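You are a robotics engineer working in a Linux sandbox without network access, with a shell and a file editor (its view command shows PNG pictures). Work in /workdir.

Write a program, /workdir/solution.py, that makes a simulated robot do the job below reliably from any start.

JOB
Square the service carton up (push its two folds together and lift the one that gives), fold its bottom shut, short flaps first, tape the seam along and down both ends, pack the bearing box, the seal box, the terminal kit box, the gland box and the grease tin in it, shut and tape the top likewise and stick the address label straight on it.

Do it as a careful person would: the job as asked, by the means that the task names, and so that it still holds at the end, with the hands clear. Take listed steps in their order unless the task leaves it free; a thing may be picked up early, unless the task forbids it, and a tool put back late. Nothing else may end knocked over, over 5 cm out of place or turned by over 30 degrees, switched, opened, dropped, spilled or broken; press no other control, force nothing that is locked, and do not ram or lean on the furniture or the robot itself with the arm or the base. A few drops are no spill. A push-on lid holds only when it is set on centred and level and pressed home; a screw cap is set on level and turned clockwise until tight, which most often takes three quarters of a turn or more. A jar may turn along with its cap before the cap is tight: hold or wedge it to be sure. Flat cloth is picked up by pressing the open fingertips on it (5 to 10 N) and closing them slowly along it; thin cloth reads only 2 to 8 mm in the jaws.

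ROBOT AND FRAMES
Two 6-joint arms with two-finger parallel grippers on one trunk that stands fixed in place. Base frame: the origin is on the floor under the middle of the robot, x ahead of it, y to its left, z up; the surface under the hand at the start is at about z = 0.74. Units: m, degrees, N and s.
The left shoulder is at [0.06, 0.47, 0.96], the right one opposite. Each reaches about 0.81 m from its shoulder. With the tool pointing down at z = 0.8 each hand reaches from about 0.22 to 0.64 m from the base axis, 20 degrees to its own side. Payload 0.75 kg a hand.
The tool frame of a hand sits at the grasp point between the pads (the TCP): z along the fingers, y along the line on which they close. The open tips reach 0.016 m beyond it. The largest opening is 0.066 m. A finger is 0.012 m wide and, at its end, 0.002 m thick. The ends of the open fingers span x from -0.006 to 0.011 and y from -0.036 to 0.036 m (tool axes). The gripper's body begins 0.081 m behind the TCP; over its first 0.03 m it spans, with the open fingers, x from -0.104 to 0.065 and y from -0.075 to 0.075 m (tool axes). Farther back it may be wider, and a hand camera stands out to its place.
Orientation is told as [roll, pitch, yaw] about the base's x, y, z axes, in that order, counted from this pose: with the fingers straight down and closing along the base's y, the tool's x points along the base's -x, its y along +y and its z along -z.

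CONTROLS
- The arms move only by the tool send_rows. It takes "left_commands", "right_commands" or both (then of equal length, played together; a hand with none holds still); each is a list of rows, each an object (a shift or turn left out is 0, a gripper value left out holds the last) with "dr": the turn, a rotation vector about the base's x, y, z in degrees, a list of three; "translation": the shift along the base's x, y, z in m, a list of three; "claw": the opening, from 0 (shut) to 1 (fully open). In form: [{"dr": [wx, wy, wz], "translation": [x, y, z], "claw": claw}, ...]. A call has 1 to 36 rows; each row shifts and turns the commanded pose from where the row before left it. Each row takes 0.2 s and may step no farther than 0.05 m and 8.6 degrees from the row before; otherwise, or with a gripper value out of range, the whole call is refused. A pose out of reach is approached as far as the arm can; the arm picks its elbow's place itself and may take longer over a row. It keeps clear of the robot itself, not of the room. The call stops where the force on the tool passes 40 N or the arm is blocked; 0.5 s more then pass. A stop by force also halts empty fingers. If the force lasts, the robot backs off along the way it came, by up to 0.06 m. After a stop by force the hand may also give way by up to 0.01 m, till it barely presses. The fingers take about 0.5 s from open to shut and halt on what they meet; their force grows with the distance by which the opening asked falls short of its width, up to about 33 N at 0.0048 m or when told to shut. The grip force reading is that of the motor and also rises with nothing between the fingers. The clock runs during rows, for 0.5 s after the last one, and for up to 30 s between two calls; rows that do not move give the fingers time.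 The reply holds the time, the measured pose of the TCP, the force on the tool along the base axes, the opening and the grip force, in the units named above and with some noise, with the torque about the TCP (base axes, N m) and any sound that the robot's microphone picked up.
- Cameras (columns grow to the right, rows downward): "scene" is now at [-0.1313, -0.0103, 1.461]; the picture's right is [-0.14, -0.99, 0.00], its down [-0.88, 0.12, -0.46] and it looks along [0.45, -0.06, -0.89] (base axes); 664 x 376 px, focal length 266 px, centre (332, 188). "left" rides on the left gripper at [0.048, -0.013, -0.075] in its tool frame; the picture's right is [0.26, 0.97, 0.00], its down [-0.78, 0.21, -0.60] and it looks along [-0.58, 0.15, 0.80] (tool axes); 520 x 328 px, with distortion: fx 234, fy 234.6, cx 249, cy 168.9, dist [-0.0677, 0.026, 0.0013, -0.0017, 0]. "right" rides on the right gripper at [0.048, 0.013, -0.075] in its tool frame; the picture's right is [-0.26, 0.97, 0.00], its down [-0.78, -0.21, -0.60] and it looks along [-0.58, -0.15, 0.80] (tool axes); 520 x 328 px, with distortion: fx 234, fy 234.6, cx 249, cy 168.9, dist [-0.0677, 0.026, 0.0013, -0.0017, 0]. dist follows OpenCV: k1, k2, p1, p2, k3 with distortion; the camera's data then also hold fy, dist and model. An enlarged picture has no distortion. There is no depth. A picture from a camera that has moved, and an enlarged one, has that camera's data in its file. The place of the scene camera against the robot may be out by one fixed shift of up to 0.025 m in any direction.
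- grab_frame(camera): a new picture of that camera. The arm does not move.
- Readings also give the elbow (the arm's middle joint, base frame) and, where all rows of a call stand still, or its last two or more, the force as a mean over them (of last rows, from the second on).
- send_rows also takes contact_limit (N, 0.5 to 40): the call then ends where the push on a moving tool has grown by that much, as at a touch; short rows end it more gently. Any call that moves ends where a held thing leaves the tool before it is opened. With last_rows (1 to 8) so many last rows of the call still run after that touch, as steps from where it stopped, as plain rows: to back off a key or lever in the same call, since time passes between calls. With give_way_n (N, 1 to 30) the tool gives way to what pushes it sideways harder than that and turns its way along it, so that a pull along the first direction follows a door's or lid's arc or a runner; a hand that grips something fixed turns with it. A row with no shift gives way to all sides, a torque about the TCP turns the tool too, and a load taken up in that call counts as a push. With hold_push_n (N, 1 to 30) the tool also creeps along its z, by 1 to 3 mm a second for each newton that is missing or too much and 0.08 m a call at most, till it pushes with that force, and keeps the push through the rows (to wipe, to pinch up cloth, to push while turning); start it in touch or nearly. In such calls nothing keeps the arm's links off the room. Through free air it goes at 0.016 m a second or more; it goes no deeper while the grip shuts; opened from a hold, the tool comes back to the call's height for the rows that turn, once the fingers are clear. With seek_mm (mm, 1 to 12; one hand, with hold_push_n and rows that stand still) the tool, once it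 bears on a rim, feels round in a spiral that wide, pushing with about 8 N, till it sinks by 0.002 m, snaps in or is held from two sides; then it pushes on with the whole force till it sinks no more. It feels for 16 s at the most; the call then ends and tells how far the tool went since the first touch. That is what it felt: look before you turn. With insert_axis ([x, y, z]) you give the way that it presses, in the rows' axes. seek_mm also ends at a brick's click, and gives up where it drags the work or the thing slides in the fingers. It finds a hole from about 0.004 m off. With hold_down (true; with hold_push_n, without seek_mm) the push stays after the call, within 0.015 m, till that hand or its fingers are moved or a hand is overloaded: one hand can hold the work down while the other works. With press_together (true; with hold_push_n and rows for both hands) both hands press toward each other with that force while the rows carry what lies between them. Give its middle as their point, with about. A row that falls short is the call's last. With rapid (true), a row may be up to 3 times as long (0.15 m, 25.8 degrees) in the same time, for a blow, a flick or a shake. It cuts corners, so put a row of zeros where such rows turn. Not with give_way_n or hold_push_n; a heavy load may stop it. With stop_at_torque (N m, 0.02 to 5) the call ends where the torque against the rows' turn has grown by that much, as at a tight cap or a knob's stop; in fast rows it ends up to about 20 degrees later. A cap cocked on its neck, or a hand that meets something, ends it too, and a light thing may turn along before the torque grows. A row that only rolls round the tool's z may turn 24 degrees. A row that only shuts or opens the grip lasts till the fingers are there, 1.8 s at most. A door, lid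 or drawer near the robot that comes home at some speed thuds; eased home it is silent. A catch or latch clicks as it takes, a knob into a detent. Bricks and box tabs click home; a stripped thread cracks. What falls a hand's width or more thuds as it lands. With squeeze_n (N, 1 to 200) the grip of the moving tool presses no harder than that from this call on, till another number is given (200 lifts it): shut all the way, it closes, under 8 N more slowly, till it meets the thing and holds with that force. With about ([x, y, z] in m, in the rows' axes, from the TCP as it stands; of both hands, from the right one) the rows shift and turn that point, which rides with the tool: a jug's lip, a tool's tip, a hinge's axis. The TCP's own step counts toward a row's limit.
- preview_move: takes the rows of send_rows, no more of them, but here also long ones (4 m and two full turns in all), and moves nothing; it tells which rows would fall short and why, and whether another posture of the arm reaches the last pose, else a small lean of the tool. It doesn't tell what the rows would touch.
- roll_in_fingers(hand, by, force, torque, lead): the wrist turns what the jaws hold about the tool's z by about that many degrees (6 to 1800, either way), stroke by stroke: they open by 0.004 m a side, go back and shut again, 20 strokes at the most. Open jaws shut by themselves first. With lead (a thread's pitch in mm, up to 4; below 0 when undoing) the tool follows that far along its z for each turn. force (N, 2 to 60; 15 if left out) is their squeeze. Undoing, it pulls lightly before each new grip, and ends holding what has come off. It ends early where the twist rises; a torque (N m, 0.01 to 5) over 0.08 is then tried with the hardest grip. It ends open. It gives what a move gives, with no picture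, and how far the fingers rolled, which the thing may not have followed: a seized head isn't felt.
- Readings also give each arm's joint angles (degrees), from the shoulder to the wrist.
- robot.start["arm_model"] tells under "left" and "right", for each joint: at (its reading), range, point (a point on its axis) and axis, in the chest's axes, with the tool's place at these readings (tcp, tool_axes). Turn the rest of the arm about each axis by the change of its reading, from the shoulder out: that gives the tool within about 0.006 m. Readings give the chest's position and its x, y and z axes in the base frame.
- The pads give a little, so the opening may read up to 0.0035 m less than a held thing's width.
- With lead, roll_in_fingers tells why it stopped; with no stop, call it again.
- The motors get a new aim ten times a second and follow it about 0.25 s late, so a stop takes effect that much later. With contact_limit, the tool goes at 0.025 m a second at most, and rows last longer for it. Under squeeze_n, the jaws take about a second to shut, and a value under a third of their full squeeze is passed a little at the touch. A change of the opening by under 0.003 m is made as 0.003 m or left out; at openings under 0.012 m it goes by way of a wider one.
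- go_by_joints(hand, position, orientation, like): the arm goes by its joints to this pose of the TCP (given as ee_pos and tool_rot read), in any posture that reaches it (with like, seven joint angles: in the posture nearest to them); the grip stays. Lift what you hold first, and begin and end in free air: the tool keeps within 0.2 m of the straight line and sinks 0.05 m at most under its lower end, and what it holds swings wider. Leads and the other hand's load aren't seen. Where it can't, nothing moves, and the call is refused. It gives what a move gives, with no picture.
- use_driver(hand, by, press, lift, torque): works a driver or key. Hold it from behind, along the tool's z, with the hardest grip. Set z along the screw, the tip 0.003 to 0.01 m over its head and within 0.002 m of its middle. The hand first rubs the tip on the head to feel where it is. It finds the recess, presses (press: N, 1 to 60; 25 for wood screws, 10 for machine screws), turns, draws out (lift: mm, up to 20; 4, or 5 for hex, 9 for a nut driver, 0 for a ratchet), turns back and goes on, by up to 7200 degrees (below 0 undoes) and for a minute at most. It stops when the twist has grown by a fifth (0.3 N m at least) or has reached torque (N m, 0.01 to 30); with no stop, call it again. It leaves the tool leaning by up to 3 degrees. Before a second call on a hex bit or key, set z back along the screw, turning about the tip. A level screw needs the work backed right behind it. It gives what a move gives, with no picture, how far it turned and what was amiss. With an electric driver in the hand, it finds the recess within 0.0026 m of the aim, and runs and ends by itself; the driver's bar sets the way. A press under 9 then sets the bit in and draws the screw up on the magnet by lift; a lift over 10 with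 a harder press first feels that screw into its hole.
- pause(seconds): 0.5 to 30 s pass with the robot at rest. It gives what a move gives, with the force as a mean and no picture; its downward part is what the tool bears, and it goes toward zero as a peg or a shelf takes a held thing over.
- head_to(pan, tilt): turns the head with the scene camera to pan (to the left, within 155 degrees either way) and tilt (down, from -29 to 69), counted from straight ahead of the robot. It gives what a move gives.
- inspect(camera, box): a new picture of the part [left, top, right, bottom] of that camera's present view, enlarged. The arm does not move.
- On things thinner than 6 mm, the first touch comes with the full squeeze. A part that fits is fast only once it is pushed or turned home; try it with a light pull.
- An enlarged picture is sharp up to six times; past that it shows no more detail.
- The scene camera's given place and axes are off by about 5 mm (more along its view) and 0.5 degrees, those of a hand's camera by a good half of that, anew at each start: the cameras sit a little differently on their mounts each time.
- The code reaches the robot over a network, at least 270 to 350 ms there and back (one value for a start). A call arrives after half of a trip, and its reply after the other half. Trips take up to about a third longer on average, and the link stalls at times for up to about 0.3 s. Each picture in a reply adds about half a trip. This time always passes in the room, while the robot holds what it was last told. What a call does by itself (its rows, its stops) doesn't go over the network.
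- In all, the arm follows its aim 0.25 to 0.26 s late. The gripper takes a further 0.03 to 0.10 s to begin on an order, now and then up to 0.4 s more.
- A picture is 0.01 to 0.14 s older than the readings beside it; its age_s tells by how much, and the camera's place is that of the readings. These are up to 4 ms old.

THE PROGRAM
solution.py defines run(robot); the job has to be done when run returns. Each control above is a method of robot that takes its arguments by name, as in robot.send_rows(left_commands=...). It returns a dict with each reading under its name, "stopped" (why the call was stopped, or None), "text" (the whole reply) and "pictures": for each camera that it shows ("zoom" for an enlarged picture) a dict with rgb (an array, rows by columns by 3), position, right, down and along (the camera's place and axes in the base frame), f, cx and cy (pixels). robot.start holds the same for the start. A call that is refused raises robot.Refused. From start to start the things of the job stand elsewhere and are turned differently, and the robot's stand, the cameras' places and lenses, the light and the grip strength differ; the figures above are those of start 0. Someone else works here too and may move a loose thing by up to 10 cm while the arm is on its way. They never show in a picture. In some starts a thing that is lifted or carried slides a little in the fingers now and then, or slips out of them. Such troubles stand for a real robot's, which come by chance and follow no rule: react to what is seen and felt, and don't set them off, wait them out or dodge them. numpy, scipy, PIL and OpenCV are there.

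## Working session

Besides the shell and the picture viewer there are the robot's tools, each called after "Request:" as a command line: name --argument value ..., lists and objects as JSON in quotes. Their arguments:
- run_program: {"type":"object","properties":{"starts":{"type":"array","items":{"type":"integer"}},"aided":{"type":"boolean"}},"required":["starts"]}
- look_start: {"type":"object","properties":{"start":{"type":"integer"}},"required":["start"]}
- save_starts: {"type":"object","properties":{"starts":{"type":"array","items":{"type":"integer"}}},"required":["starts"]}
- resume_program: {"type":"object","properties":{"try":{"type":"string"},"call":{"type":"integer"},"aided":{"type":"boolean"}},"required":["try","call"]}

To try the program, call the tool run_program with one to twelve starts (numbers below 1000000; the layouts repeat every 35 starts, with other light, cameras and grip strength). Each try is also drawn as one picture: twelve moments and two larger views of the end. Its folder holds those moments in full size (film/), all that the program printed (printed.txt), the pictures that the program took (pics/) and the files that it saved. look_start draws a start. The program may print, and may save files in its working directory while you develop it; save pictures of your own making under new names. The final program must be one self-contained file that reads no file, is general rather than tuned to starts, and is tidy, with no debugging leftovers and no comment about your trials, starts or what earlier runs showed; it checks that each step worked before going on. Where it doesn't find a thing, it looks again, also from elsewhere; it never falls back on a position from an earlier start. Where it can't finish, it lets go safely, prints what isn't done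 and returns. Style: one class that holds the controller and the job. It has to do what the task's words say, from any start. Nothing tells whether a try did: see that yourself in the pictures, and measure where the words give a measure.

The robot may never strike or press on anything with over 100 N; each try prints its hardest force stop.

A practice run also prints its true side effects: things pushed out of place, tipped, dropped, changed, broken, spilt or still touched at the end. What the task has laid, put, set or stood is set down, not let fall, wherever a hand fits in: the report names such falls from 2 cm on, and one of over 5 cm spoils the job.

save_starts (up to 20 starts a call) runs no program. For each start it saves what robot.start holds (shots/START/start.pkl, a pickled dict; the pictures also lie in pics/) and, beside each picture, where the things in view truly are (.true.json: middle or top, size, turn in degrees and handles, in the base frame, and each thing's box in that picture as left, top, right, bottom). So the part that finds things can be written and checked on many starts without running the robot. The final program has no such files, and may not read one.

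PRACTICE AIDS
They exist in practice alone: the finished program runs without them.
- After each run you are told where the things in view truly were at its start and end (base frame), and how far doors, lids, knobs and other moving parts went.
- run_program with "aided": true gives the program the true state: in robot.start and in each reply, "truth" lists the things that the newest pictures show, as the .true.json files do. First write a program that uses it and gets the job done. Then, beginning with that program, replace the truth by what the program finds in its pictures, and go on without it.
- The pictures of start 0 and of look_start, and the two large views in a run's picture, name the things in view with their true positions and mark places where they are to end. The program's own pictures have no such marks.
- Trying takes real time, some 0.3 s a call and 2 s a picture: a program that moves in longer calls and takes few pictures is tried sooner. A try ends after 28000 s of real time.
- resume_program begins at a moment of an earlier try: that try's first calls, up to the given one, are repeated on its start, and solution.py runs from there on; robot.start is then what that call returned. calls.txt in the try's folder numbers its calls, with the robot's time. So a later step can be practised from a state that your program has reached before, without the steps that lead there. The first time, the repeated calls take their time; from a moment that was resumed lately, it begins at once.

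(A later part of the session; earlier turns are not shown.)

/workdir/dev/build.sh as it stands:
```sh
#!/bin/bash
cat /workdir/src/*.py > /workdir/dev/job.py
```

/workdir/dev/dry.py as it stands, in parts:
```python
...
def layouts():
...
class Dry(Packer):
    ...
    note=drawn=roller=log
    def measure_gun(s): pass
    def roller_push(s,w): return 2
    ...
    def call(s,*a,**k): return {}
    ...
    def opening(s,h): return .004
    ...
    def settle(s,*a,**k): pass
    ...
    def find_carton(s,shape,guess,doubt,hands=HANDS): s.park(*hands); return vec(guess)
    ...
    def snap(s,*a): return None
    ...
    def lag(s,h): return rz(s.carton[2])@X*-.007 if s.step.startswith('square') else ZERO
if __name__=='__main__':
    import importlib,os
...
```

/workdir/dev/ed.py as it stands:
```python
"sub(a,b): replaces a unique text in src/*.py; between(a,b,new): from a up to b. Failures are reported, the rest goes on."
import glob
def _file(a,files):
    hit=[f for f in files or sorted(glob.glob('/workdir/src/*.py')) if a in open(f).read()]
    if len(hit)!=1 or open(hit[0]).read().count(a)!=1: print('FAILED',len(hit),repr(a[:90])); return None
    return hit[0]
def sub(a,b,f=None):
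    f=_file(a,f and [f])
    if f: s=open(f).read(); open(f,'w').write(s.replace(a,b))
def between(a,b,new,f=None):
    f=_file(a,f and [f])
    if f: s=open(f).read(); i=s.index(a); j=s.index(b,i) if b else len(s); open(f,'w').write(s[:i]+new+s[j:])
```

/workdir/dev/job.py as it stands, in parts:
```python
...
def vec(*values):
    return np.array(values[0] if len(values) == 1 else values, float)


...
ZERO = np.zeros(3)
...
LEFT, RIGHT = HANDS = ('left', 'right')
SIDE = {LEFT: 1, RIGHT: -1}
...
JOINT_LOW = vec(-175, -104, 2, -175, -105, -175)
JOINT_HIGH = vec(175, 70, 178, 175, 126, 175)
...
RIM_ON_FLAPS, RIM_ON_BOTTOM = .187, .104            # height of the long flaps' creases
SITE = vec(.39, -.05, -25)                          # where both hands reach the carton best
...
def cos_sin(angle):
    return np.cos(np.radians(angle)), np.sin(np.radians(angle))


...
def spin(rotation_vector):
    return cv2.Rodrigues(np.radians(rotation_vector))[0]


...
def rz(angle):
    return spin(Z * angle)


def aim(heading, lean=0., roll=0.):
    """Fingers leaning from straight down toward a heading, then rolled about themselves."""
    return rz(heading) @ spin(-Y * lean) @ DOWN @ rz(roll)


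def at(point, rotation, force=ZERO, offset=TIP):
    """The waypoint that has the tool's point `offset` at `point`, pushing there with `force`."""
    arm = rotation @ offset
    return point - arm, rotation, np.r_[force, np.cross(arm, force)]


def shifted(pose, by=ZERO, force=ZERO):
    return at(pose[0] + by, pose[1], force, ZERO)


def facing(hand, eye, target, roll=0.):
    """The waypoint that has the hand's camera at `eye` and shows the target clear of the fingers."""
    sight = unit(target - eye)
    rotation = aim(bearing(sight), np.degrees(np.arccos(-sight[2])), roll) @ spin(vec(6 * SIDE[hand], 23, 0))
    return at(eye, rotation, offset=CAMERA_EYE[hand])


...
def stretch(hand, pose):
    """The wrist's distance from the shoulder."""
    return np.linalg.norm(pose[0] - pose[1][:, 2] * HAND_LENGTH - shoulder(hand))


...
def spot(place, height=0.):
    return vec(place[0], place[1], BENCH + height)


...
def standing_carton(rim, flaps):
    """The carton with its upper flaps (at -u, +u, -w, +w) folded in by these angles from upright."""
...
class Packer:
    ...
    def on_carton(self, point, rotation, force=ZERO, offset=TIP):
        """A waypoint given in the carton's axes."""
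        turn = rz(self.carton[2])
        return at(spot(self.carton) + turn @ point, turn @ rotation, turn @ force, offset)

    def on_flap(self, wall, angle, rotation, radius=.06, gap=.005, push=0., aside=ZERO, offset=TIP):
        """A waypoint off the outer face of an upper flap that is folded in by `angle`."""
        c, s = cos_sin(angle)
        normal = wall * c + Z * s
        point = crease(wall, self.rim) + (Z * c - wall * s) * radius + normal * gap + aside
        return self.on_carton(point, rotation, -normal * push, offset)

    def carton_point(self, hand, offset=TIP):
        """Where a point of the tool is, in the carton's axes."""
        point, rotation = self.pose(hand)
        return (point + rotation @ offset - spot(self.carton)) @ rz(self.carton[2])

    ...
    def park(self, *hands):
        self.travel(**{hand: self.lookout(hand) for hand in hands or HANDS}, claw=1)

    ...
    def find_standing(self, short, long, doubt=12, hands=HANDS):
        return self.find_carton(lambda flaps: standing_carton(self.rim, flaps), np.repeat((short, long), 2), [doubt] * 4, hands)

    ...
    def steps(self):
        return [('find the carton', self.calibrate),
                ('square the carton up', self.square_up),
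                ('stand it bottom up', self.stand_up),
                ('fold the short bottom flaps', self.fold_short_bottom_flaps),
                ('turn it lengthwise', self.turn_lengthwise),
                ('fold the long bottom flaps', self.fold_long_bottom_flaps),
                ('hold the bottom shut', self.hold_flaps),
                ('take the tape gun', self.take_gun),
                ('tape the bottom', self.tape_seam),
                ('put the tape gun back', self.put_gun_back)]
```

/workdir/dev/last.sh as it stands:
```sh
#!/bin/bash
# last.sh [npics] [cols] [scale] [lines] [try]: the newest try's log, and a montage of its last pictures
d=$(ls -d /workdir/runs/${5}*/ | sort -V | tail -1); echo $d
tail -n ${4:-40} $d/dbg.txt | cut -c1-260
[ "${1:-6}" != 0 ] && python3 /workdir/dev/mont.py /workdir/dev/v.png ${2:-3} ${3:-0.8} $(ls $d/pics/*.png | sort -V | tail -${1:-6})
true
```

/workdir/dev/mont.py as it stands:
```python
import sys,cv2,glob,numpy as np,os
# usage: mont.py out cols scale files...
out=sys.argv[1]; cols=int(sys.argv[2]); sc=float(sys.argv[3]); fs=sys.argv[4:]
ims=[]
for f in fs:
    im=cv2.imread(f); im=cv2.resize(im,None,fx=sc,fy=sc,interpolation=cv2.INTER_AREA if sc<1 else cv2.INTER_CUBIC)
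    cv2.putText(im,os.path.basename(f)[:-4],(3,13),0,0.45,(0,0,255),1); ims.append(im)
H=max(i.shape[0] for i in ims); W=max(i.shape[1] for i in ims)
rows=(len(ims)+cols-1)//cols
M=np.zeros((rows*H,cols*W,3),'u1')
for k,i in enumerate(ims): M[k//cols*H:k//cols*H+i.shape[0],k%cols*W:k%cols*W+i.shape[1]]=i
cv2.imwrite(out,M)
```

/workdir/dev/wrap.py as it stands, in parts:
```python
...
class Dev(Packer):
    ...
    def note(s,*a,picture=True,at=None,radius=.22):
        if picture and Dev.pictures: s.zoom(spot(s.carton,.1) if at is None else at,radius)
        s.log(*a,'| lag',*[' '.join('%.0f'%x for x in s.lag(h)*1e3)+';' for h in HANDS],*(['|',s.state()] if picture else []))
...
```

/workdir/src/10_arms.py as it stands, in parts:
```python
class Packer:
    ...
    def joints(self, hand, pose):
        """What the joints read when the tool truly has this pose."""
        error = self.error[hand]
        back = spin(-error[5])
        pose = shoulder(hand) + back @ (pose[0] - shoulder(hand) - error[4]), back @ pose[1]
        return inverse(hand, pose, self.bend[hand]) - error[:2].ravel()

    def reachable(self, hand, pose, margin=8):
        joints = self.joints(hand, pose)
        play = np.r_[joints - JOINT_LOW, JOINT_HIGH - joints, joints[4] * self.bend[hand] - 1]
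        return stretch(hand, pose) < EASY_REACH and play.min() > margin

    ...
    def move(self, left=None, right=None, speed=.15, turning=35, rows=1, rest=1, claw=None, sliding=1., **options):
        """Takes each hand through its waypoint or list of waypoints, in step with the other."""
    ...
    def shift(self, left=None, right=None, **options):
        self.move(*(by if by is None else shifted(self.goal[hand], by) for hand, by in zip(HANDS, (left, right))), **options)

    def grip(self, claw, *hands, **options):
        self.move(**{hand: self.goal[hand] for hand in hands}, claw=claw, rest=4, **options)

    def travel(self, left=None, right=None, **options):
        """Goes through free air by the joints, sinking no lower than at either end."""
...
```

View /workdir/runs/079_start21/film.png

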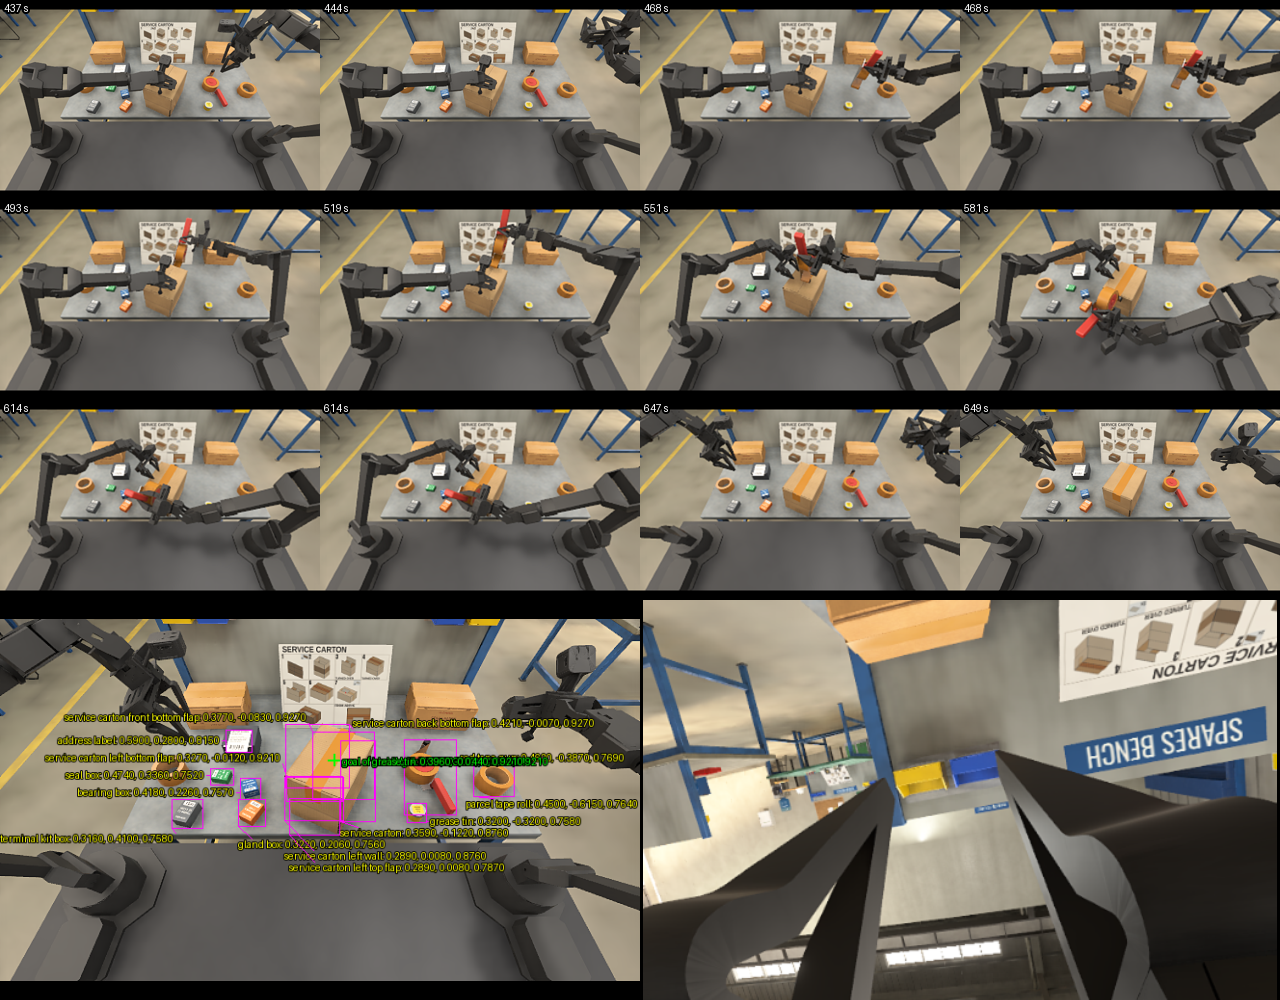

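```bash
cd /workdir && python3 dev/mont.py dev/v.png 2 1.2 $(ls runs/079_start21/pics/*zoom.png | sort -V | tail -2); python3 dev/t_axis.py 079:240:340 2>&1 | tail -32
```

```text
079 248 [139.  -2. -53.] pitch 118 axis az 1.3 el -0.9 inhand [-0.4  2.1  2.2] M -0.75 
079 251 [139.  -3. -52.] pitch 119 axis az 2.3 el -1.0 inhand [-1.1  1.7  2.1] M -0.69 
079 254 [140.  -4. -56.] pitch 118 axis az 2.2 el -0.8 inhand [-1.2  1.7  2.8] M -0.79 
079 257 [140.  -3. -45.] pitch 118 axis az 3.3 el -1.0 inhand [-1.8  1.6  3. ] M -0.76 
079 260 [139.  -2. -25.] pitch 119 axis az 3.3 el -1.0 inhand [-1.5  1.3  2.4] M -0.76 rip
079 263 [141.  -3. -12.] pitch 118 axis az 3.4 el -1.0 inhand [-1.8  1.3  3.3] M -0.51 
079 266 [133.  -4.   6.] pitch 120 axis az 1.3 el -1.1 inhand [-0.6  2.   1.9] M -0.42 rip
079 269 [106.  -1.  12.] pitch 122 axis az 4.1 el -1.1 inhand [-1.6  2.2  1.8] M -0.08 
079 275 [103.  -3.  20.] pitch 106 axis az 1.8 el 0.2 inhand [-0.8  2.4  0.9] M 0.07 
079 278 [104.  -4.  13.] pitch 102 axis az 1.0 el 1.1 inhand [-0.2  1.9 -0.3] M 0.40 
079 281 [81. -4. 12.] pitch 102 axis az 1.0 el 1.1 inhand [-0.1  1.8  0.1] M 0.38 rip
079 283 [58. -6. 13.] pitch 102 axis az 3.1 el 1.1 inhand [-2.1  1.7 -0.3] M 0.26 rip
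079 285 [36. -4. 13.] pitch 101 axis az 0.6 el 1.4 inhand [ 0.4  1.8 -0.2] M 0.30 rip
079 289 [35. -4. 12.] pitch 101 axis az 0.8 el 1.3 inhand [0.2 1.9 0.1] M 0.33 
079 292 [13. -1. 12.] pitch 85 axis az -1.9 el 1.3 inhand [2.5 1.7 0.1] M -0.02 rip
079 294 [-17.  -4.  13.] pitch 69 axis az -0.0 el 1.8 inhand [0.1 1.4 0.4] M -0.28 rip
079 297 [-42.  -4.  13.] pitch 53 axis az -0.3 el 1.9 inhand [0.3 1.4 1. ] M -0.56 rip, rip
079 299 [-72.  -5.  13.] pitch 39 axis az -0.7 el 2.0 inhand [0.2 1.  1.6] M -0.70 rip
079 301 [-96.  -5.  13.] pitch 32 axis az -1.2 el 2.0 inhand [0.6 0.9 2.2] M -0.46 rip
079 303 [-114.   -5.   12.] pitch 26 axis az -1.0 el 1.9 inhand [0.4 0.9 1.7] M -0.56 rip
079 309 [-142.   -3.  -12.] pitch 17 axis az -0.7 el -0.0 inhand [0.8 1.1 0.3] M 0.24 
079 312 [-132.   -4.  -13.] pitch 18 axis az -1.6 el -0.0 inhand [ 0.9  0.2 -0.7] M 0.62 rip
079 315 [-133.   -7.  -15.] pitch 18 axis az -2.2 el 0.1 inhand [ 1.1 -0.5 -1. ] M 0.55 
079 318 [-132.   -9.  -18.] pitch 18 axis az -2.8 el -0.0 inhand [ 1.5 -1.  -0.9] M 0.61 
079 320 [-131.   -8.  -28.] pitch 21 axis az -2.5 el 0.0 inhand [ 1.7 -0.9 -0.8] M 0.70 rip
079 322 [-131.   -8.  -37.] pitch 24 axis az -2.6 el -0.0 inhand [ 1.8 -1.2 -0.9] M 0.70 
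079 325 [-131.   -9.  -46.] pitch 26 axis az -2.5 el 0.0 inhand [ 2.  -1.2 -0.6] M 0.74 rip
079 328 [-132.   -8.  -46.] pitch 36 axis az -3.3 el 0.0 inhand [ 2.4 -0.9 -1.4] M 0.80 
079 330 [-131.   -8.  -45.] pitch 45 axis az -2.6 el 1.0 inhand [ 1.7 -0.5 -1.5] M 0.80 
079 332 [-135.   -6.  -45.] pitch 53 axis az -2.0 el 1.0 inhand [ 1.6 -0.4 -2.5] M 0.76 snap
079 334 [-137.   -6.  -44.] pitch 62 axis az -2.9 el 1.2 inhand [ 2.8 -0.8 -2.3] M 0.64 
079 336 [-176.   -9.  -45.] pitch 58 axis az -2.4 el 2.0 inhand [ 1.8 -0.6 -2.9] M 0.25 
```

View /workdir/dev/v.png

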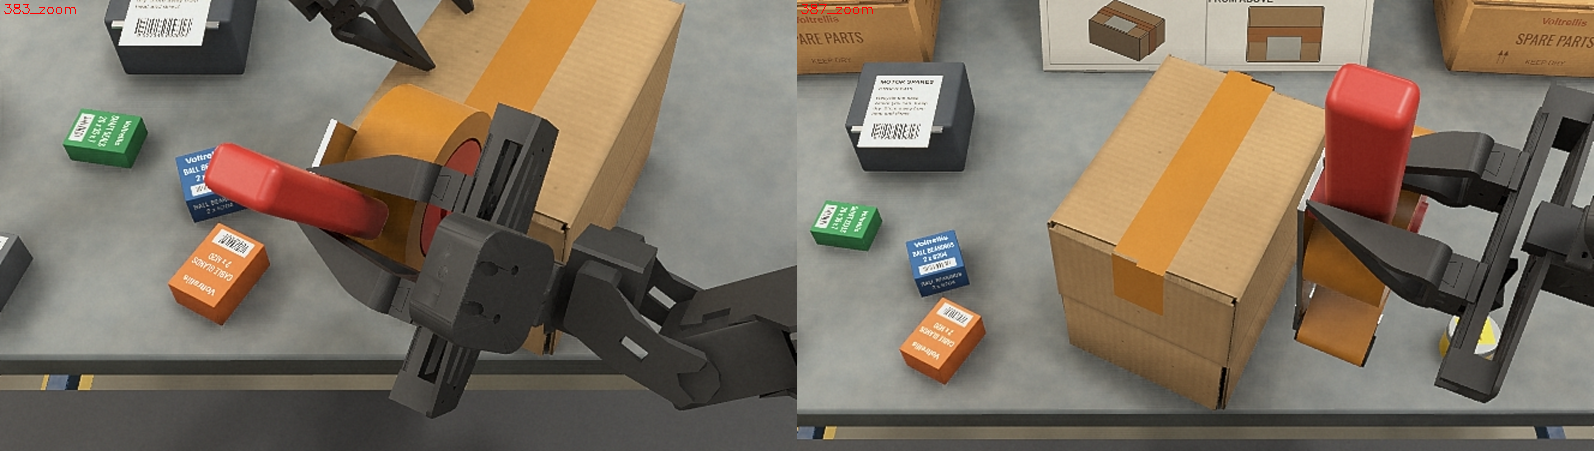

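```bash
cd /workdir
python3 - <<'EOF'
import sys; sys.path.insert(0,'/workdir/dev')
from dry import *
L=layouts()
print(json.dumps(L[21],indent=0)[:200]); print({k:(v.get('size'),v.get('yaw')) for k,v in L[21].items()})
print([ (s,[n for n in('bearing box','seal box','terminal kit box','gland box','grease tin','red tape gun','label feeder','address label','service carton') if n not in T]) for s,T in L.items()])
EOF
ls shots/21 shots/21/pics
```

```text
{
"service carton": {
"name": "service carton",
"centre": [
0.44,
0.035,
0.742
],
"size": [
0.24,
0.101,
0.004
],
"yaw": -90.0,
"tilt": 0,
"foot_top_z": [
0.74,
0.743
],
"box": [
46,
2,
177,
104
]
},

{'service carton': ([0.24, 0.101, 0.004], -90.0), 'bearing box': ([0.052, 0.052, 0.034], -71.0), 'service carton inside': ([0.228, 0.158], -90.0), 'seal box': ([0.045, 0.06, 0.024], 170.0), 'terminal kit box': ([0.05, 0.078, 0.036], 76.0), 'gland box': ([0.048, 0.07, 0.032], 61.0), 'grease tin': ([0.051, 0.051, 0.037], -90.0), 'address label': ([0.076, 0.114, 0.0], -90.0), 'service carton front bottom flap': (None, None), 'service carton left bottom flap': (None, None), 'service carton back bottom flap': (None, None), 'service carton left wall': (None, None), 'service carton back wall': (None, None), 'label feeder': ([0.12, 0.118, 0.075], -90.0), 'service carton left top flap': (None, None), 'service carton front top flap': (None, None)}
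[(0, ['red tape gun', 'service carton']), (1, ['red tape gun', 'label feeder']), (2, ['red tape gun', 'service carton']), (3, ['red tape gun', 'label feeder']), (4, ['red tape gun']), (5, ['red tape gun']), (6, ['red tape gun']), (7, ['red tape gun', 'label feeder']), (8, ['red tape gun', 'label feeder']), (9, ['red tape gun', 'label feeder']), (10, ['red tape gun', 'label feeder', 'service carton']), (11, ['red tape gun']), (12, ['red tape gun']), (13, ['red tape gun']), (14, ['red tape gun', 'label feeder']), (15, ['red tape gun']), (16, ['red tape gun', 'label feeder']), (17, ['red tape gun', 'service carton']), (18, ['red tape gun', 'label feeder']), (19, ['red tape gun', 'label feeder', 'service carton']), (20, ['red tape gun', 'label feeder']), (21, ['red tape gun']), (22, ['red tape gun', 'label feeder']), (23, ['red tape gun']), (24, ['red tape gun'])]
shots/21:
pics
start.pkl

shots/21/pics:
000_left.json
000_left.png
000_left.true.json
000_right.json
000_right.png
000_right.true.json
000_scene.json
000_scene.png
000_scene.true.json
```

```bash
cd /workdir && cat > dev/plan.py <<'EOF'
import sys; sys.path.insert(0,'/workdir/dev')
from dry import *
def rect(x,y,yaw,a,b): return (vec([[-a,-b,0],[a,-b,0],[a,b,0],[-a,b,0]])/2@rz(yaw).T)[:,:2]+(x,y)
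COL={'bearing box':(200,80,0),'seal box':(0,160,0),'terminal kit box':(60,60,60),'gland box':(0,120,255),'grease tin':(0,200,220),'label feeder':(150,150,150),'address label':(200,0,200)}
def draw(T,site=SITE,title=''):
    im=np.full((200,390,3),255,'u1'); px=lambda p:(np.c_[(.65-p[:,1])*300,(.8-p[:,0])*300]).round().astype('i4')
    for n,c in COL.items():
        if n in T: t=T[n]; cv2.fillPoly(im,[px(rect(*t['centre'][:2],t['yaw'],*t['size'][:2]))],c)
    if 'service carton' in T:
        t=T['service carton']; m=vec(t['centre'])+rz(t['yaw'])@X*.085; cv2.polylines(im,[px(rect(*m[:2],t['yaw'],.41,.272))],True,(80,140,200))
    if site is not None: cv2.polylines(im,[px(rect(*site,.248,.178))],True,(0,0,255))
    cv2.circle(im,tuple(px(vec([[.06,.47]]))[0]),int(.565*300),(200,200,200)); cv2.line(im,(0,186),(390,186),(0,0,0))
    cv2.putText(im,title,(3,15),0,.5,(0,0,0)); return im
if __name__=='__main__':
    ims=[draw(T,title=str(s)) for s,T in layouts().items()]; ims+=[ims[0]*0]*3
    cv2.imwrite('/workdir/dev/v.png',np.vstack([np.hstack(ims[i:i+4]) for i in range(0,28,4)]))
EOF
python3 dev/plan.py
```

```text
(no output)
```

View /workdir/dev/v.png

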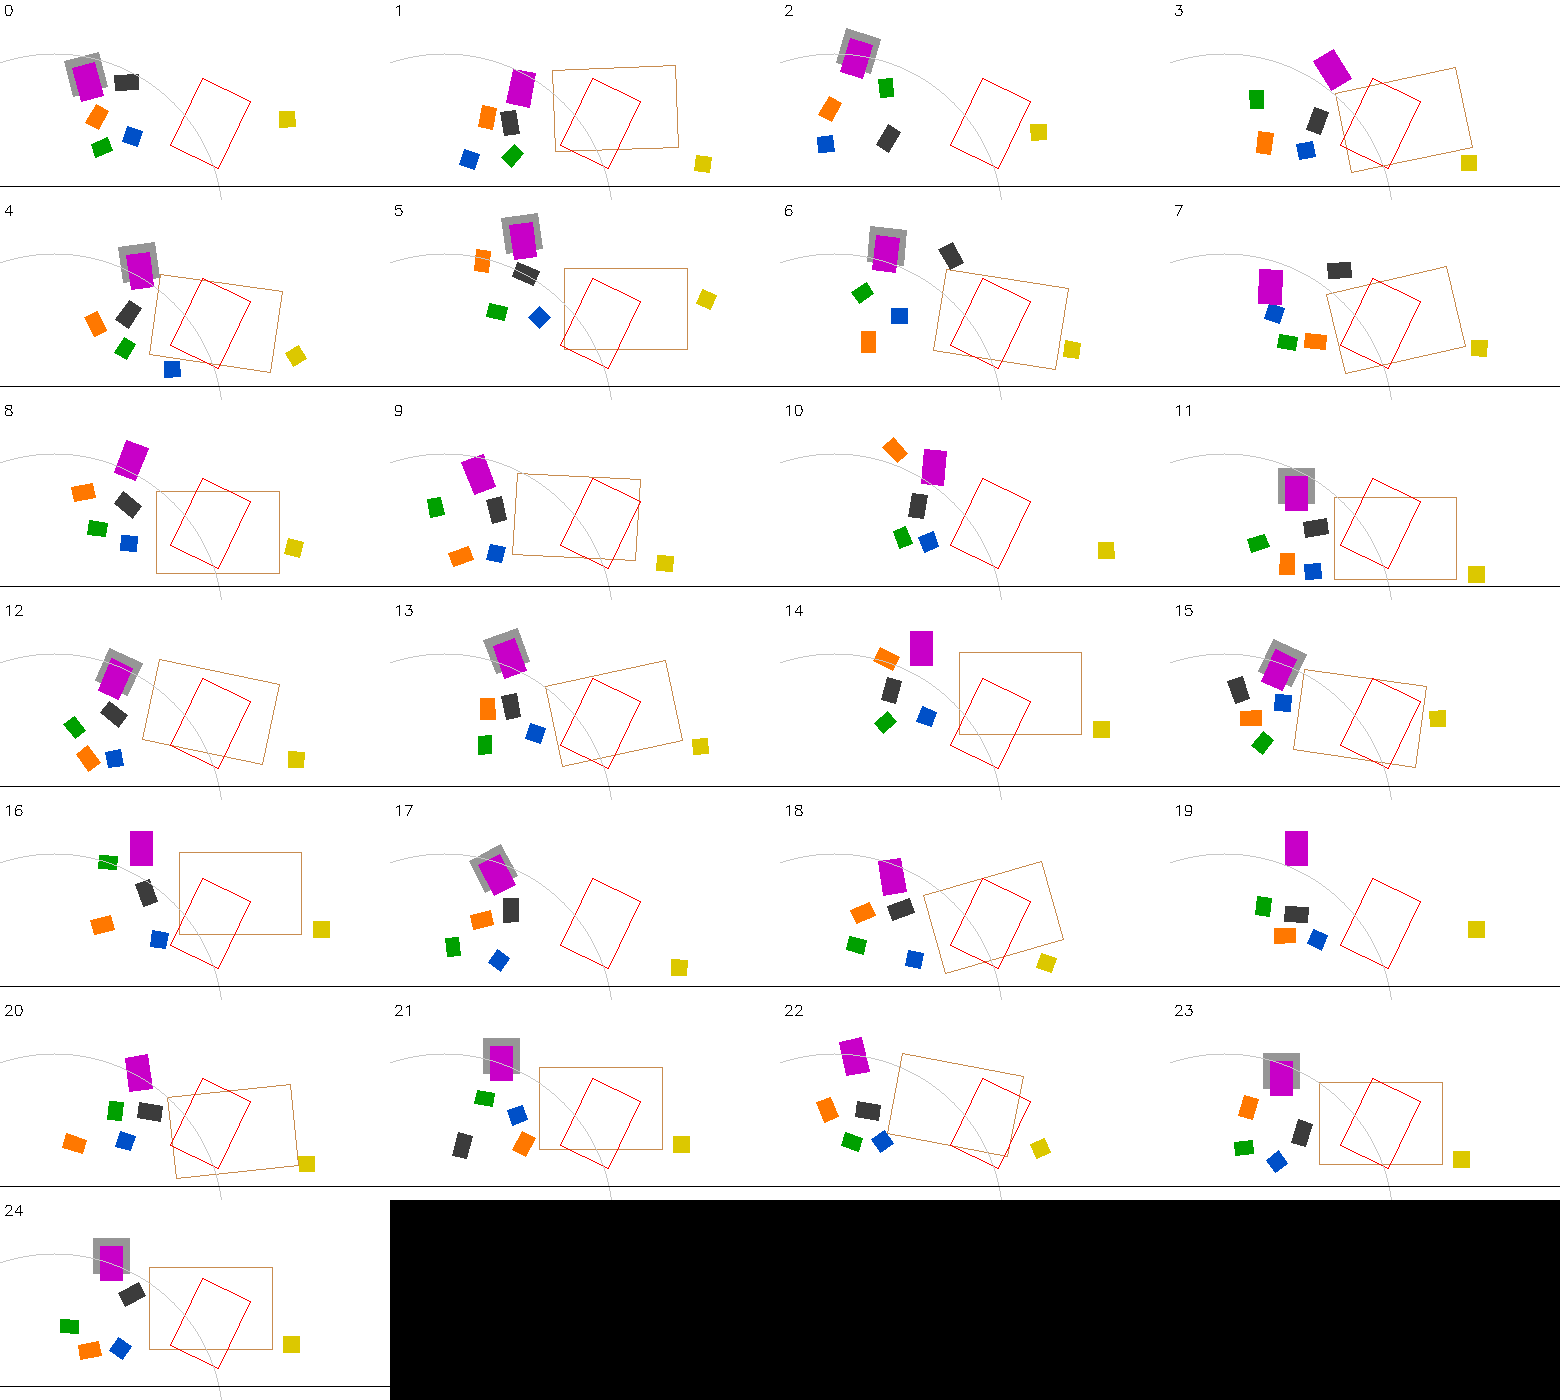

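```bash
cd /workdir
cat > dev/t_turn.py <<'EOF'
import sys; sys.path.insert(0,'/workdir/dev')
from dry import *
s=Dry({})
for site in ((.39,-.05,-25),(.44,-.05,-25),(.37,-.05,-25),(.39,-.02,-35)):
  s.carton=vec(site); print(site)
  for hand in HANDS:
   for d in (1,-1):
    for roll in (0,180):
     for bend in (1,-1):
      s.bend[hand]=bend; Q=[];S=[]
      for th in np.arange(0,181,10):
        R=spin(Y*th*d)@aim(-90*SIDE[hand],90-35*np.cos(np.radians(th)),roll)
        w=s.on_carton(vec(0,.089*SIDE[hand],.094+(.085 if 0<th<180 else 0)),R); Q.append(s.joints(hand,w)); S.append(stretch(hand,w))
      Q=vec(Q); jump=np.abs(np.diff(Q,axis=0)).max(); m=np.minimum(Q-JOINT_LOW,JOINT_HIGH-Q).min(0)
      if jump<100: print(' ',hand,'dir',d,'roll',roll,'bend',bend,'jump %.0f'%jump,'margins',m.round(),'q5',Q[:,4].min().round(),Q[:,4].max().round(),'stretch %.3f %.3f'%(min(S),max(S)))
EOF
python3 dev/t_turn.py
```

```text
(0.39, -0.05, -25)
  left dir 1 roll 0 bend 1 jump 21 margins [143.   8.  40.  78.  27.  62.] q5 58.0 99.0 stretch 0.458 0.585
  left dir 1 roll 180 bend -1 jump 21 margins [143.   8.  40.  52.   6.  62.] q5 -99.0 -58.0 stretch 0.458 0.585
  left dir -1 roll 0 bend -1 jump 21 margins [143.   8.  40.  52.   6.  62.] q5 -99.0 -58.0 stretch 0.458 0.585
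  left dir -1 roll 180 bend 1 jump 21 margins [143.   8.  40.  78.  27.  62.] q5 58.0 99.0 stretch 0.458 0.585
  right dir 1 roll 180 bend -1 jump 47 margins [124.  46.  32.  94.  27.  16.] q5 -78.0 -17.0 stretch 0.235 0.306
  right dir -1 roll 0 bend -1 jump 47 margins [124.  46.  32.  94.  27.  16.] q5 -78.0 -17.0 stretch 0.235 0.306
(0.44, -0.05, -25)
  right dir 1 roll 0 bend 1 jump 43 margins [132.  43.  40.   1.  52.  25.] q5 19.0 74.0 stretch 0.270 0.350
  right dir 1 roll 180 bend -1 jump 43 margins [132.  43.  40.  87.  31.  25.] q5 -74.0 -19.0 stretch 0.270 0.350
  right dir -1 roll 0 bend -1 jump 43 margins [132.  43.  40.  87.  31.  25.] q5 -74.0 -19.0 stretch 0.270 0.350
  right dir -1 roll 180 bend 1 jump 43 margins [132.  43.  40.   1.  52.  25.] q5 19.0 74.0 stretch 0.270 0.350
(0.37, -0.05, -25)
  left dir 1 roll 0 bend 1 jump 21 margins [141.  13.  50.  76.  30.  60.] q5 56.0 96.0 stretch 0.441 0.567
  left dir 1 roll 180 bend -1 jump 21 margins [141.  13.  50.  53.   9.  60.] q5 -96.0 -56.0 stretch 0.441 0.567
  left dir -1 roll 0 bend -1 jump 21 margins [141.  13.  50.  53.   9.  60.] q5 -96.0 -56.0 stretch 0.441 0.567
  left dir -1 roll 180 bend 1 jump 21 margins [141.  13.  50.  76.  30.  60.] q5 56.0 96.0 stretch 0.441 0.567
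  right dir 1 roll 180 bend -1 jump 48 margins [120.  47.  30.  98.  25.  12.] q5 -80.0 -16.0 stretch 0.222 0.289
  right dir -1 roll 0 bend -1 jump 48 margins [120.  47.  30.  98.  25.  12.] q5 -80.0 -16.0 stretch 0.222 0.289
(0.39, -0.02, -35)
  right dir 1 roll 180 bend -1 jump 46 margins [109.  46.  37. 122.  30.  -3.] q5 -75.0 -14.0 stretch 0.257 0.303
  right dir -1 roll 0 bend -1 jump 46 margins [109.  46.  37. 122.  30.  -3.] q5 -75.0 -14.0 stretch 0.257 0.303
```

```bash
cd /workdir && cat > dev/t_turn.py <<'EOF'
import sys; sys.path.insert(0,'/workdir/dev')
from dry import *
s=Dry({})
for site,mid in (((.39,-.05,-25),(.39,-.02,0)),((.44,-.05,-25),(.39,-.02,0)),((.39,-.05,-25),(.41,0,5)),((.39,-.02,-35),(.41,0,0))):
  print(site,mid)
  for hand in HANDS:
   for d in (1,-1):
    for roll in (0,180):
     for bend in (1,):
      s.bend[hand]=bend; Q=[];S=[]
      st=[(0,0,0),(0,0,.03),(0,.5,.06)]+[(th,1,.085) for th in np.arange(0,181,10)]+[(180,.5,.06),(180,0,.03),(180,0,0)]
      for th,k,h in st:
        s.carton=vec(site)+(vec(mid)-site)*k
        R=spin(Y*th*d)@aim(-90*SIDE[hand],90-35*np.cos(np.radians(th)),roll)
        w=s.on_carton(vec(0,.089*SIDE[hand],.094+h),R); Q.append(s.joints(hand,w)); S.append(stretch(hand,w))
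      Q=vec(Q); jump=np.abs(np.diff(Q,axis=0)).max(); m=np.minimum(Q-JOINT_LOW,JOINT_HIGH-Q).min(0)
      if jump<100: print(' ',hand,'dir',d,'roll',roll,'bend',bend,'jump %.0f'%jump,'margins',m.round(),'q5',Q[:,4].min().round(),Q[:,4].max().round(),'stretch %.3f %.3f'%(min(S),max(S)),Q[0].round(),Q[-1].round())
EOF
python3 dev/t_turn.py
```

```text
(0.39, -0.05, -25) (0.39, -0.02, 0)
  left dir 1 roll 0 bend 1 jump 24 margins [137.  21.  54.  42.  49.  62.] q5 34.0 77.0 stretch 0.335 0.524 [  32.   49.   72.   62.   67. -113.] [32. 49. 72. 62. 67. 67.]
  left dir -1 roll 180 bend 1 jump 24 margins [137.  21.  54.  42.  49.  62.] q5 34.0 77.0 stretch 0.335 0.524 [32. 49. 72. 62. 67. 67.] [  32.   49.   72.   62.   67. -113.]
  right dir 1 roll 0 bend 1 jump 37 margins [136.  35.  42.  36.  46.  16.] q5 28.0 80.0 stretch 0.282 0.428 [  39.   18.  136.  139.   33. -159.] [ 39.  18. 136. 139.  33.  21.]
  right dir -1 roll 180 bend 1 jump 37 margins [136.  35.  42.  36.  46.  16.] q5 28.0 80.0 stretch 0.282 0.428 [ 39.  18. 136. 139.  33.  21.] [  39.   18.  136.  139.   33. -159.]
(0.44, -0.05, -25) (0.39, -0.02, 0)
  left dir 1 roll 0 bend 1 jump 33 margins [137.  12.  51.  42.  49.  66.] q5 34.0 77.0 stretch 0.335 0.567 [  30.   58.   53.   58.   74. -105.] [30. 58. 53. 58. 74. 75.]
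  left dir -1 roll 180 bend 1 jump 33 margins [137.  12.  51.  42.  49.  66.] q5 34.0 77.0 stretch 0.335 0.567 [30. 58. 53. 58. 74. 75.] [  30.   58.   53.   58.   74. -105.]
  right dir 1 roll 0 bend 1 jump 28 margins [141.  35.  49.  48.  46.  25.] q5 29.0 80.0 stretch 0.312 0.428 [  34.   22.  127.  126.   32. -150.] [ 34.  22. 127. 126.  32.  30.]
  right dir -1 roll 180 bend 1 jump 28 margins [141.  35.  49.  48.  46.  25.] q5 29.0 80.0 stretch 0.312 0.428 [ 34.  22. 127. 126.  32.  30.] [  34.   22.  127.  126.   32. -150.]
(0.39, -0.05, -25) (0.41, 0, 5)
  left dir 1 roll 0 bend 1 jump 25 margins [138.  21.  51.  38.  50.  62.] q5 32.0 76.0 stretch 0.323 0.524 [  32.   49.   72.   62.   67. -113.] [32. 49. 72. 62. 67. 67.]
  left dir -1 roll 180 bend 1 jump 25 margins [138.  21.  51.  38.  50.  62.] q5 32.0 76.0 stretch 0.323 0.524 [32. 49. 72. 62. 67. 67.] [  32.   49.   72.   62.   67. -113.]
  right dir 1 roll 0 bend 1 jump 42 margins [136.  29.  42.  36.  43.  16.] q5 28.0 83.0 stretch 0.282 0.480 [  39.   18.  136.  139.   33. -159.] [ 39.  18. 136. 139.  33.  21.]
  right dir -1 roll 180 bend 1 jump 42 margins [136.  29.  42.  36.  43.  16.] q5 28.0 83.0 stretch 0.282 0.480 [ 39.  18. 136. 139.  33.  21.] [  39.   18.  136.  139.   33. -159.]
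(0.39, -0.02, -35) (0.41, 0, 0)
  left dir 1 roll 0 bend 1 jump 28 margins [142.  15.  55.  48.  44.  62.] q5 37.0 82.0 stretch 0.340 0.555 [  29.   55.   59.   56.   81. -113.] [29. 55. 59. 56. 81. 67.]
  left dir -1 roll 180 bend 1 jump 28 margins [142.  15.  55.  48.  44.  62.] q5 37.0 82.0 stretch 0.340 0.555 [29. 55. 59. 56. 81. 67.] [  29.   55.   59.   56.   81. -113.]
  right dir 1 roll 0 bend 1 jump 71 margins [122.  32.  44.  -1.  47.  -3.] q5 22.0 79.0 stretch 0.292 0.455 [  53.   19.  134.  176.   28. -178.] [ 53.  19. 134. 176.  28.   2.]
  right dir -1 roll 180 bend 1 jump 71 margins [122.  32.  44.  -1.  47.  -3.] q5 22.0 79.0 stretch 0.292 0.455 [ 53.  19. 134. 176.  28.   2.] [  53.   19.  134.  176.   28. -178.]
```

```bash
cd /workdir && cat > src/50_pack.py <<'EOF'

    # ---- Turning over and packing ----

    def turn_over(self):
        """Pinches the carton between the open fingertips of both hands and rolls it end over end."""
        def pinching(place, roll, lift=0., gap=0., push=8.):
            turn, lean = rz(place[2]), 90 - 45 * cos_sin(roll)[0]
            return [at(spot(place, RIM_ON_FLAPS / 2 + lift) + turn @ Y * SIDE[hand] * (.09 + gap),
                       turn @ spin(-Y * roll) @ aim(-90 * SIDE[hand], lean, 180), turn @ Y * -SIDE[hand] * push * (gap == 0))
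                    for hand in HANDS]

        def both(*stages, **options):
            self.move(*map(list, zip(*(pinching(*stage) for stage in stages))), **options)

        self.find_standing(90, 90, 3)
        between = vec(.39, -.02, 0)
        self.travel(*pinching(self.carton, 0, .13, .035), claw=1)
        both((self.carton, 0, 0, .025), speed=.1)
        self.settle(*HANDS)
        both((self.carton, 0, 0, 0, 0), (self.carton, 0), rows=4, speed=.04)
        self.note('pinched', self.carton_point(LEFT), self.carton_point(RIGHT))  #dev
        self.load = dict.fromkeys(HANDS, (.6, ZERO))
        both((self.carton, 0, .045), (between, 0, .085), speed=.06, turning=20)
        self.note('lifted')  #dev
        for first in (0, 60, 120):
            both(*((between, roll, .085) for roll in range(first + 10, first + 61, 10)), turning=20)
            self.note('rolled')  #dev
        both((self.site, 180, .045), (self.site, 180, .012), speed=.06, turning=20)
        self.note('over site')  #dev
        self.load = dict.fromkeys(HANDS, (0, ZERO))
        both((self.site, 180, -.004), speed=.02)
        self.note('down')  #dev
        both((self.site, 180, 0, 0, 0), (self.site, 180, .005, .02), (self.site, 180, .13, .035), rows=3, speed=.1)
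        self.carton, self.rim = self.site, RIM_ON_BOTTOM
        self.find_standing(0, 0, 6)

    def open_front_flap(self):
        """Bends it outward, to make room for the hands, while the left hand holds the carton by the other one."""
        def holding(hand, angle=0., radius=.059, press=0.):
            rotation = spin(X * SIDE[hand] * angle) @ aim(0, 20 * (hand == LEFT))
            return shifted(self.on_flap(Y * SIDE[hand], angle, rotation, radius, 0, aside=X * -.02 * SIDE[hand]), force=-Z * press)

        self.travel(*(holding(hand, radius=.12) for hand in HANDS), claw=.6)
        self.settle(*HANDS)
        self.move(*map(holding, HANDS), speed=.06)
        self.settle(*HANDS)
        self.grip(0, *HANDS)
        self.note('gripped', self.opening(LEFT), self.opening(RIGHT))  #dev
        self.move(holding(LEFT, press=4), [holding(RIGHT, angle) for angle in np.arange(0, -76, -15)], turning=20)
        self.call('pause', seconds=10)
        self.note('bent')  #dev
        self.move(holding(LEFT), [holding(RIGHT, angle) for angle in (-60, -45)], turning=20)
        self.grip(.6, *HANDS)
        self.move(holding(LEFT, 0, .12), holding(RIGHT, -45, .12), speed=.1)
        self.shift(right=Z * .06)
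        self.find_carton(lambda flaps: standing_carton(self.rim, flaps), (0, 0, -42, 0), [8] * 4)
EOF
PYTHONPATH=dev python3 - <<'EOF'
from ed import *
sub("""                ('put the tape gun back', self.put_gun_back)]""","""                ('put the tape gun back', self.put_gun_back),
                ('turn the carton over', self.turn_over),
                ('open it', self.open_front_flap)]""")
EOF
cat > dev/x2.py <<'EOF'

def turn2(self):
    self.park()
    t=rz(self.carton[2]); P=spot(self.carton,.16)+t@X*.124
    for d in (vec(.07,-.14,.07),vec(.1,-.12,.06)):
        w=facing(RIGHT,P+t@d,P)
        if self.reachable(RIGHT,w,3): self.travel(right=w,rest=3); self.snap(RIGHT)
    Packer.turn_over(self)
Dev.turn_over=turn2
EOF
python3 dev/dry.py 7 21 3 12; python3 dev/go.py 079 10 -x dev/x2.py
```

```text
(348, 'end of log')
resume 079_start21 348Traceback (most recent call last):
  File "/workdir/dev/dry.py", line 56, in <module>
    try: step()
         ~~~~^^
  File "/workdir/dev/job.py", line 912, in take_gun
    self.measure_gun((.004, .001, .003, 2, 8, 2))
    ~~~~~~~~~~~~~~~~^^^^^^^^^^^^^^^^^^^^^^^^^^^^^
TypeError: Dry.measure_gun() takes 1 positional argument but 2 were given
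```

```bash
cd /workdir && sed -i 's/def measure_gun(s): pass/def measure_gun(s,*a): pass/' dev/dry.py && python3 dev/dry.py 7 21 3 12 14; python3 dev/go.py 079 10 -x dev/x2.py
```

```text
take the tape gun               right  stretch 0.498 (12) margin 7 q-4 (12) x 0.60 (12)
tape the bottom                 right  stretch 0.564 (14) margin 19 q-2 (14) x 0.73 (14)
tape the bottom                 left   stretch 0.598 (14) margin 17 q-2 (14) x 0.58 (14)
put the tape gun back           right  stretch 0.498 (12) margin 6 q-4 (12) x 0.60 (12)
turn the carton over            left   stretch 0.586 (14) margin 14 q-2 (14) x 0.61 (14)
turn the carton over            right  stretch 0.450 (21) margin 16 q-5 (3) x 0.55 (21)
open it                         left   stretch 0.560 (14) margin 33 q-2 (14) x 0.53 (14)
open it                         right  stretch 0.538 (14) margin 21 q-5 (3) x 0.53 (14)
(348, 'end of log')
resume 079_start21 348
```

Request:
resume_program --try "079_start21" --call 348 --aided true

```text
start 21: the program ran to its end; ended at 708 s after 26 calls; force stops 1, the hardest at 42 N; side effects: sp carton is still touched; sp carton back is still touched; picture: runs/080_start21/film.png
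truly, at the start (base frame, m): service carton middle [0.44, 0.035, 0.742], turned -90.0 degrees; bearing box middle [0.418, 0.226, 0.757], turned -71.0 degrees; service carton inside top [0.395, 0.035, 0.828], turned -90.0 degrees; seal box middle [0.474, 0.336, 0.752], turned 170.0 degrees; terminal kit box middle [0.316, 0.41, 0.758], turned 76.0 degrees; gland box middle [0.322, 0.205, 0.756], turned 61.0 degrees; grease tin middle [0.32, -0.32, 0.758], turned -90.0 degrees; address label middle [0.59, 0.28, 0.815], turned -90.0 degrees; service carton front bottom flap middle [0.346, 0.035, 0.742], turned to 0.0 degrees (shut 90.0, open 0.0); service carton left bottom flap middle [0.35, 0.07, 0.749], turned to 0.0 degrees (shut 90.0, open 0.0); service carton back bottom flap middle [0.346, -0.135, 0.752], turned to 0.0 degrees (shut 90.0, open 0.0); service carton left wall middle [0.44, 0.07, 0.749], turned to 2.0 degrees (shut 90.0, open 0.0); service carton back wall middle [0.44, -0.135, 0.752], turned to 178.0 degrees (shut 90.0, open 0.0); label feeder middle [0.616, 0.28, 0.777], turned -90.0 degrees; service carton left top flap middle [0.53, 0.07, 0.749], turned to 0.0 degrees (shut 90.0, open 0.0); service carton front top flap middle [0.534, 0.035, 0.742], turned to 0.0 degrees (shut 90.0, open 0.0)
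truly, at the end (base frame, m): service carton middle [0.44, -0.144, 0.876], turned -20.0 degrees; bearing box middle [0.418, 0.226, 0.757], turned -71.0 degrees; service carton inside top [0.469, -0.062, 0.921], turned -20.0 degrees; seal box middle [0.474, 0.336, 0.752], turned 170.0 degrees; terminal kit box middle [0.316, 0.41, 0.758], turned 76.0 degrees; gland box middle [0.322, 0.206, 0.756], turned 61.0 degrees; grease tin middle [0.32, -0.32, 0.758], turned -90.0 degrees; address label middle [0.59, 0.28, 0.815], turned -90.0 degrees; service carton back bottom flap middle [0.49, -0.023, 0.927], turned to 90.2 degrees (shut 90.0, open 0.0); service carton back wall middle [0.505, 0.017, 0.876], turned to 92.3 degrees (shut 90.0, open 0.0); service carton front bottom flap middle [0.455, -0.103, 0.927], turned to 89.9 degrees (shut 90.0, open 0.0); service carton left bottom flap middle [0.398, -0.038, 0.922], turned to 92.0 degrees (shut 90.0, open 0.0); service carton left wall middle [0.358, -0.022, 0.876], turned to 87.7 degrees (shut 90.0, open 0.0); service carton front top flap middle [0.44, -0.144, 0.783], turned to 0.1 degrees (shut 90.0, open 0.0); service carton back top flap middle [0.506, 0.019, 0.783], turned to -2.3 degrees (shut 90.0, open 0.0); service carton left top flap middle [0.358, -0.022, 0.787], turned to 0.0 degrees (shut 90.0, open 0.0)
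truly, parts that move: service carton front bottom flap turns from 90 (shut) to 0 (open) degrees: 0 at the start, 0 to 90.3 on the way, 89.9 at the end; service carton left bottom flap turns from 90 (shut) to 0 (open) degrees: 0 at the start, 0 to 92.5 on the way, 92 at the end; service carton back bottom flap turns from 90 (shut) to 0 (open) degrees: 0 at the start, 0 to 90.3 on the way, 90.2 at the end; service carton left wall turns from 90 (shut) to 0 (open) degrees: 2 at the start, 2 to 87.8 on the way, 87.7 at the end; service carton back wall turns from 90 (shut) to 0 (open) degrees: 178 at the start, 92.2 to 178 on the way, 92.3 at the end; service carton left top flap turns from 90 (shut) to 0 (open) degrees: 0 at the start, 0 to 0 on the way, 0 at the end; service carton front top flap turns from 90 (shut) to 0 (open) degrees: 0 at the start, 0 to 0.6 on the way, 0.1 at the end; service carton right bottom flap turns from 90 (shut) to 0 (open) degrees: 92.5 at the start, 92 to 92.5 on the way, 92 at the end
TROUBLE turn the carton over a move was cut short (stopped in row 9 (left hand): the force on the tool passed its limit at 42 N (the readings are from after the stop); the commanded pose is now the measured one)
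```

```bash
cd /workdir && dev/last.sh 0 3 0.8 60 | cut -c1-200; d=$(ls -d runs/*/ | sort -V | tail -1); ls $d/pics/*.png | sort -V | sed 's/.*pics\///' | tr '\n' ' '
```

```text
/workdir/runs/080_start21/
[348] STEP 10 turn the carton over t 649.2
[357] carton [396m -47m -24.4 90 90.1 90 90.7] [500m 675m 761m] | [396m -44m 921m -26 90] bb=90 bt=2 fb=90 lb=92 rb=92 rw=88
[364] pinched [2m 98m 93m] [-1m -91m 93m] | lag -5 -6 1; 1 1 0; | [396m -43m 921m -24 90] bb=90 fb=90 lb=92 rb=92 rw=88
[366] lifted | lag -6 -6 -1; 1 3 0; | [415m -19m 921m 0 90] bb=90 fb=90 lb=92 rb=92 rw=88
[368] rolled | lag -2 -3 -7; 3 1 -5; | [417m -20m 921m -1000m 90] bb=90 fb=90 lb=92 rb=92 rw=88
[370] rolled | lag -1 0 -4; 3 -2 2; | [444m -20m 922m 0 89] bb=90 fb=90 lb=92 rb=92 rw=88
[372] rolled | lag -1 -0 -9; 0 -2 -6; | [448m -19m 921m 0 90] bb=90 fb=90 lb=92 rb=92 rw=88
[373] STOP stopped in row 9 (left hand): the force on the tool passed its limit at 42 N (the readings are from after the stop); the commanded pose is now the measured one []
[373] TROUBLE a move was cut short (stopped in row 9 (left hand): the force on the tool passed its limit at 42 N (the readings are from after the stop); the commanded pose is now the measured one) [11
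400_right.png 402_right.png 404_zoom.png 405_left.png 406_right.png 414_zoom.png 416_zoom.png 418_zoom.png 420_zoom.png 422_zoom.png 424_scene.png 
```

```bash
cd /workdir && python3 dev/mont.py dev/v.png 3 0.8 $(ls runs/080_start21/pics/*.png | sort -V | sed -n '1,3p;6,11p')
```

```text
(no output)
```

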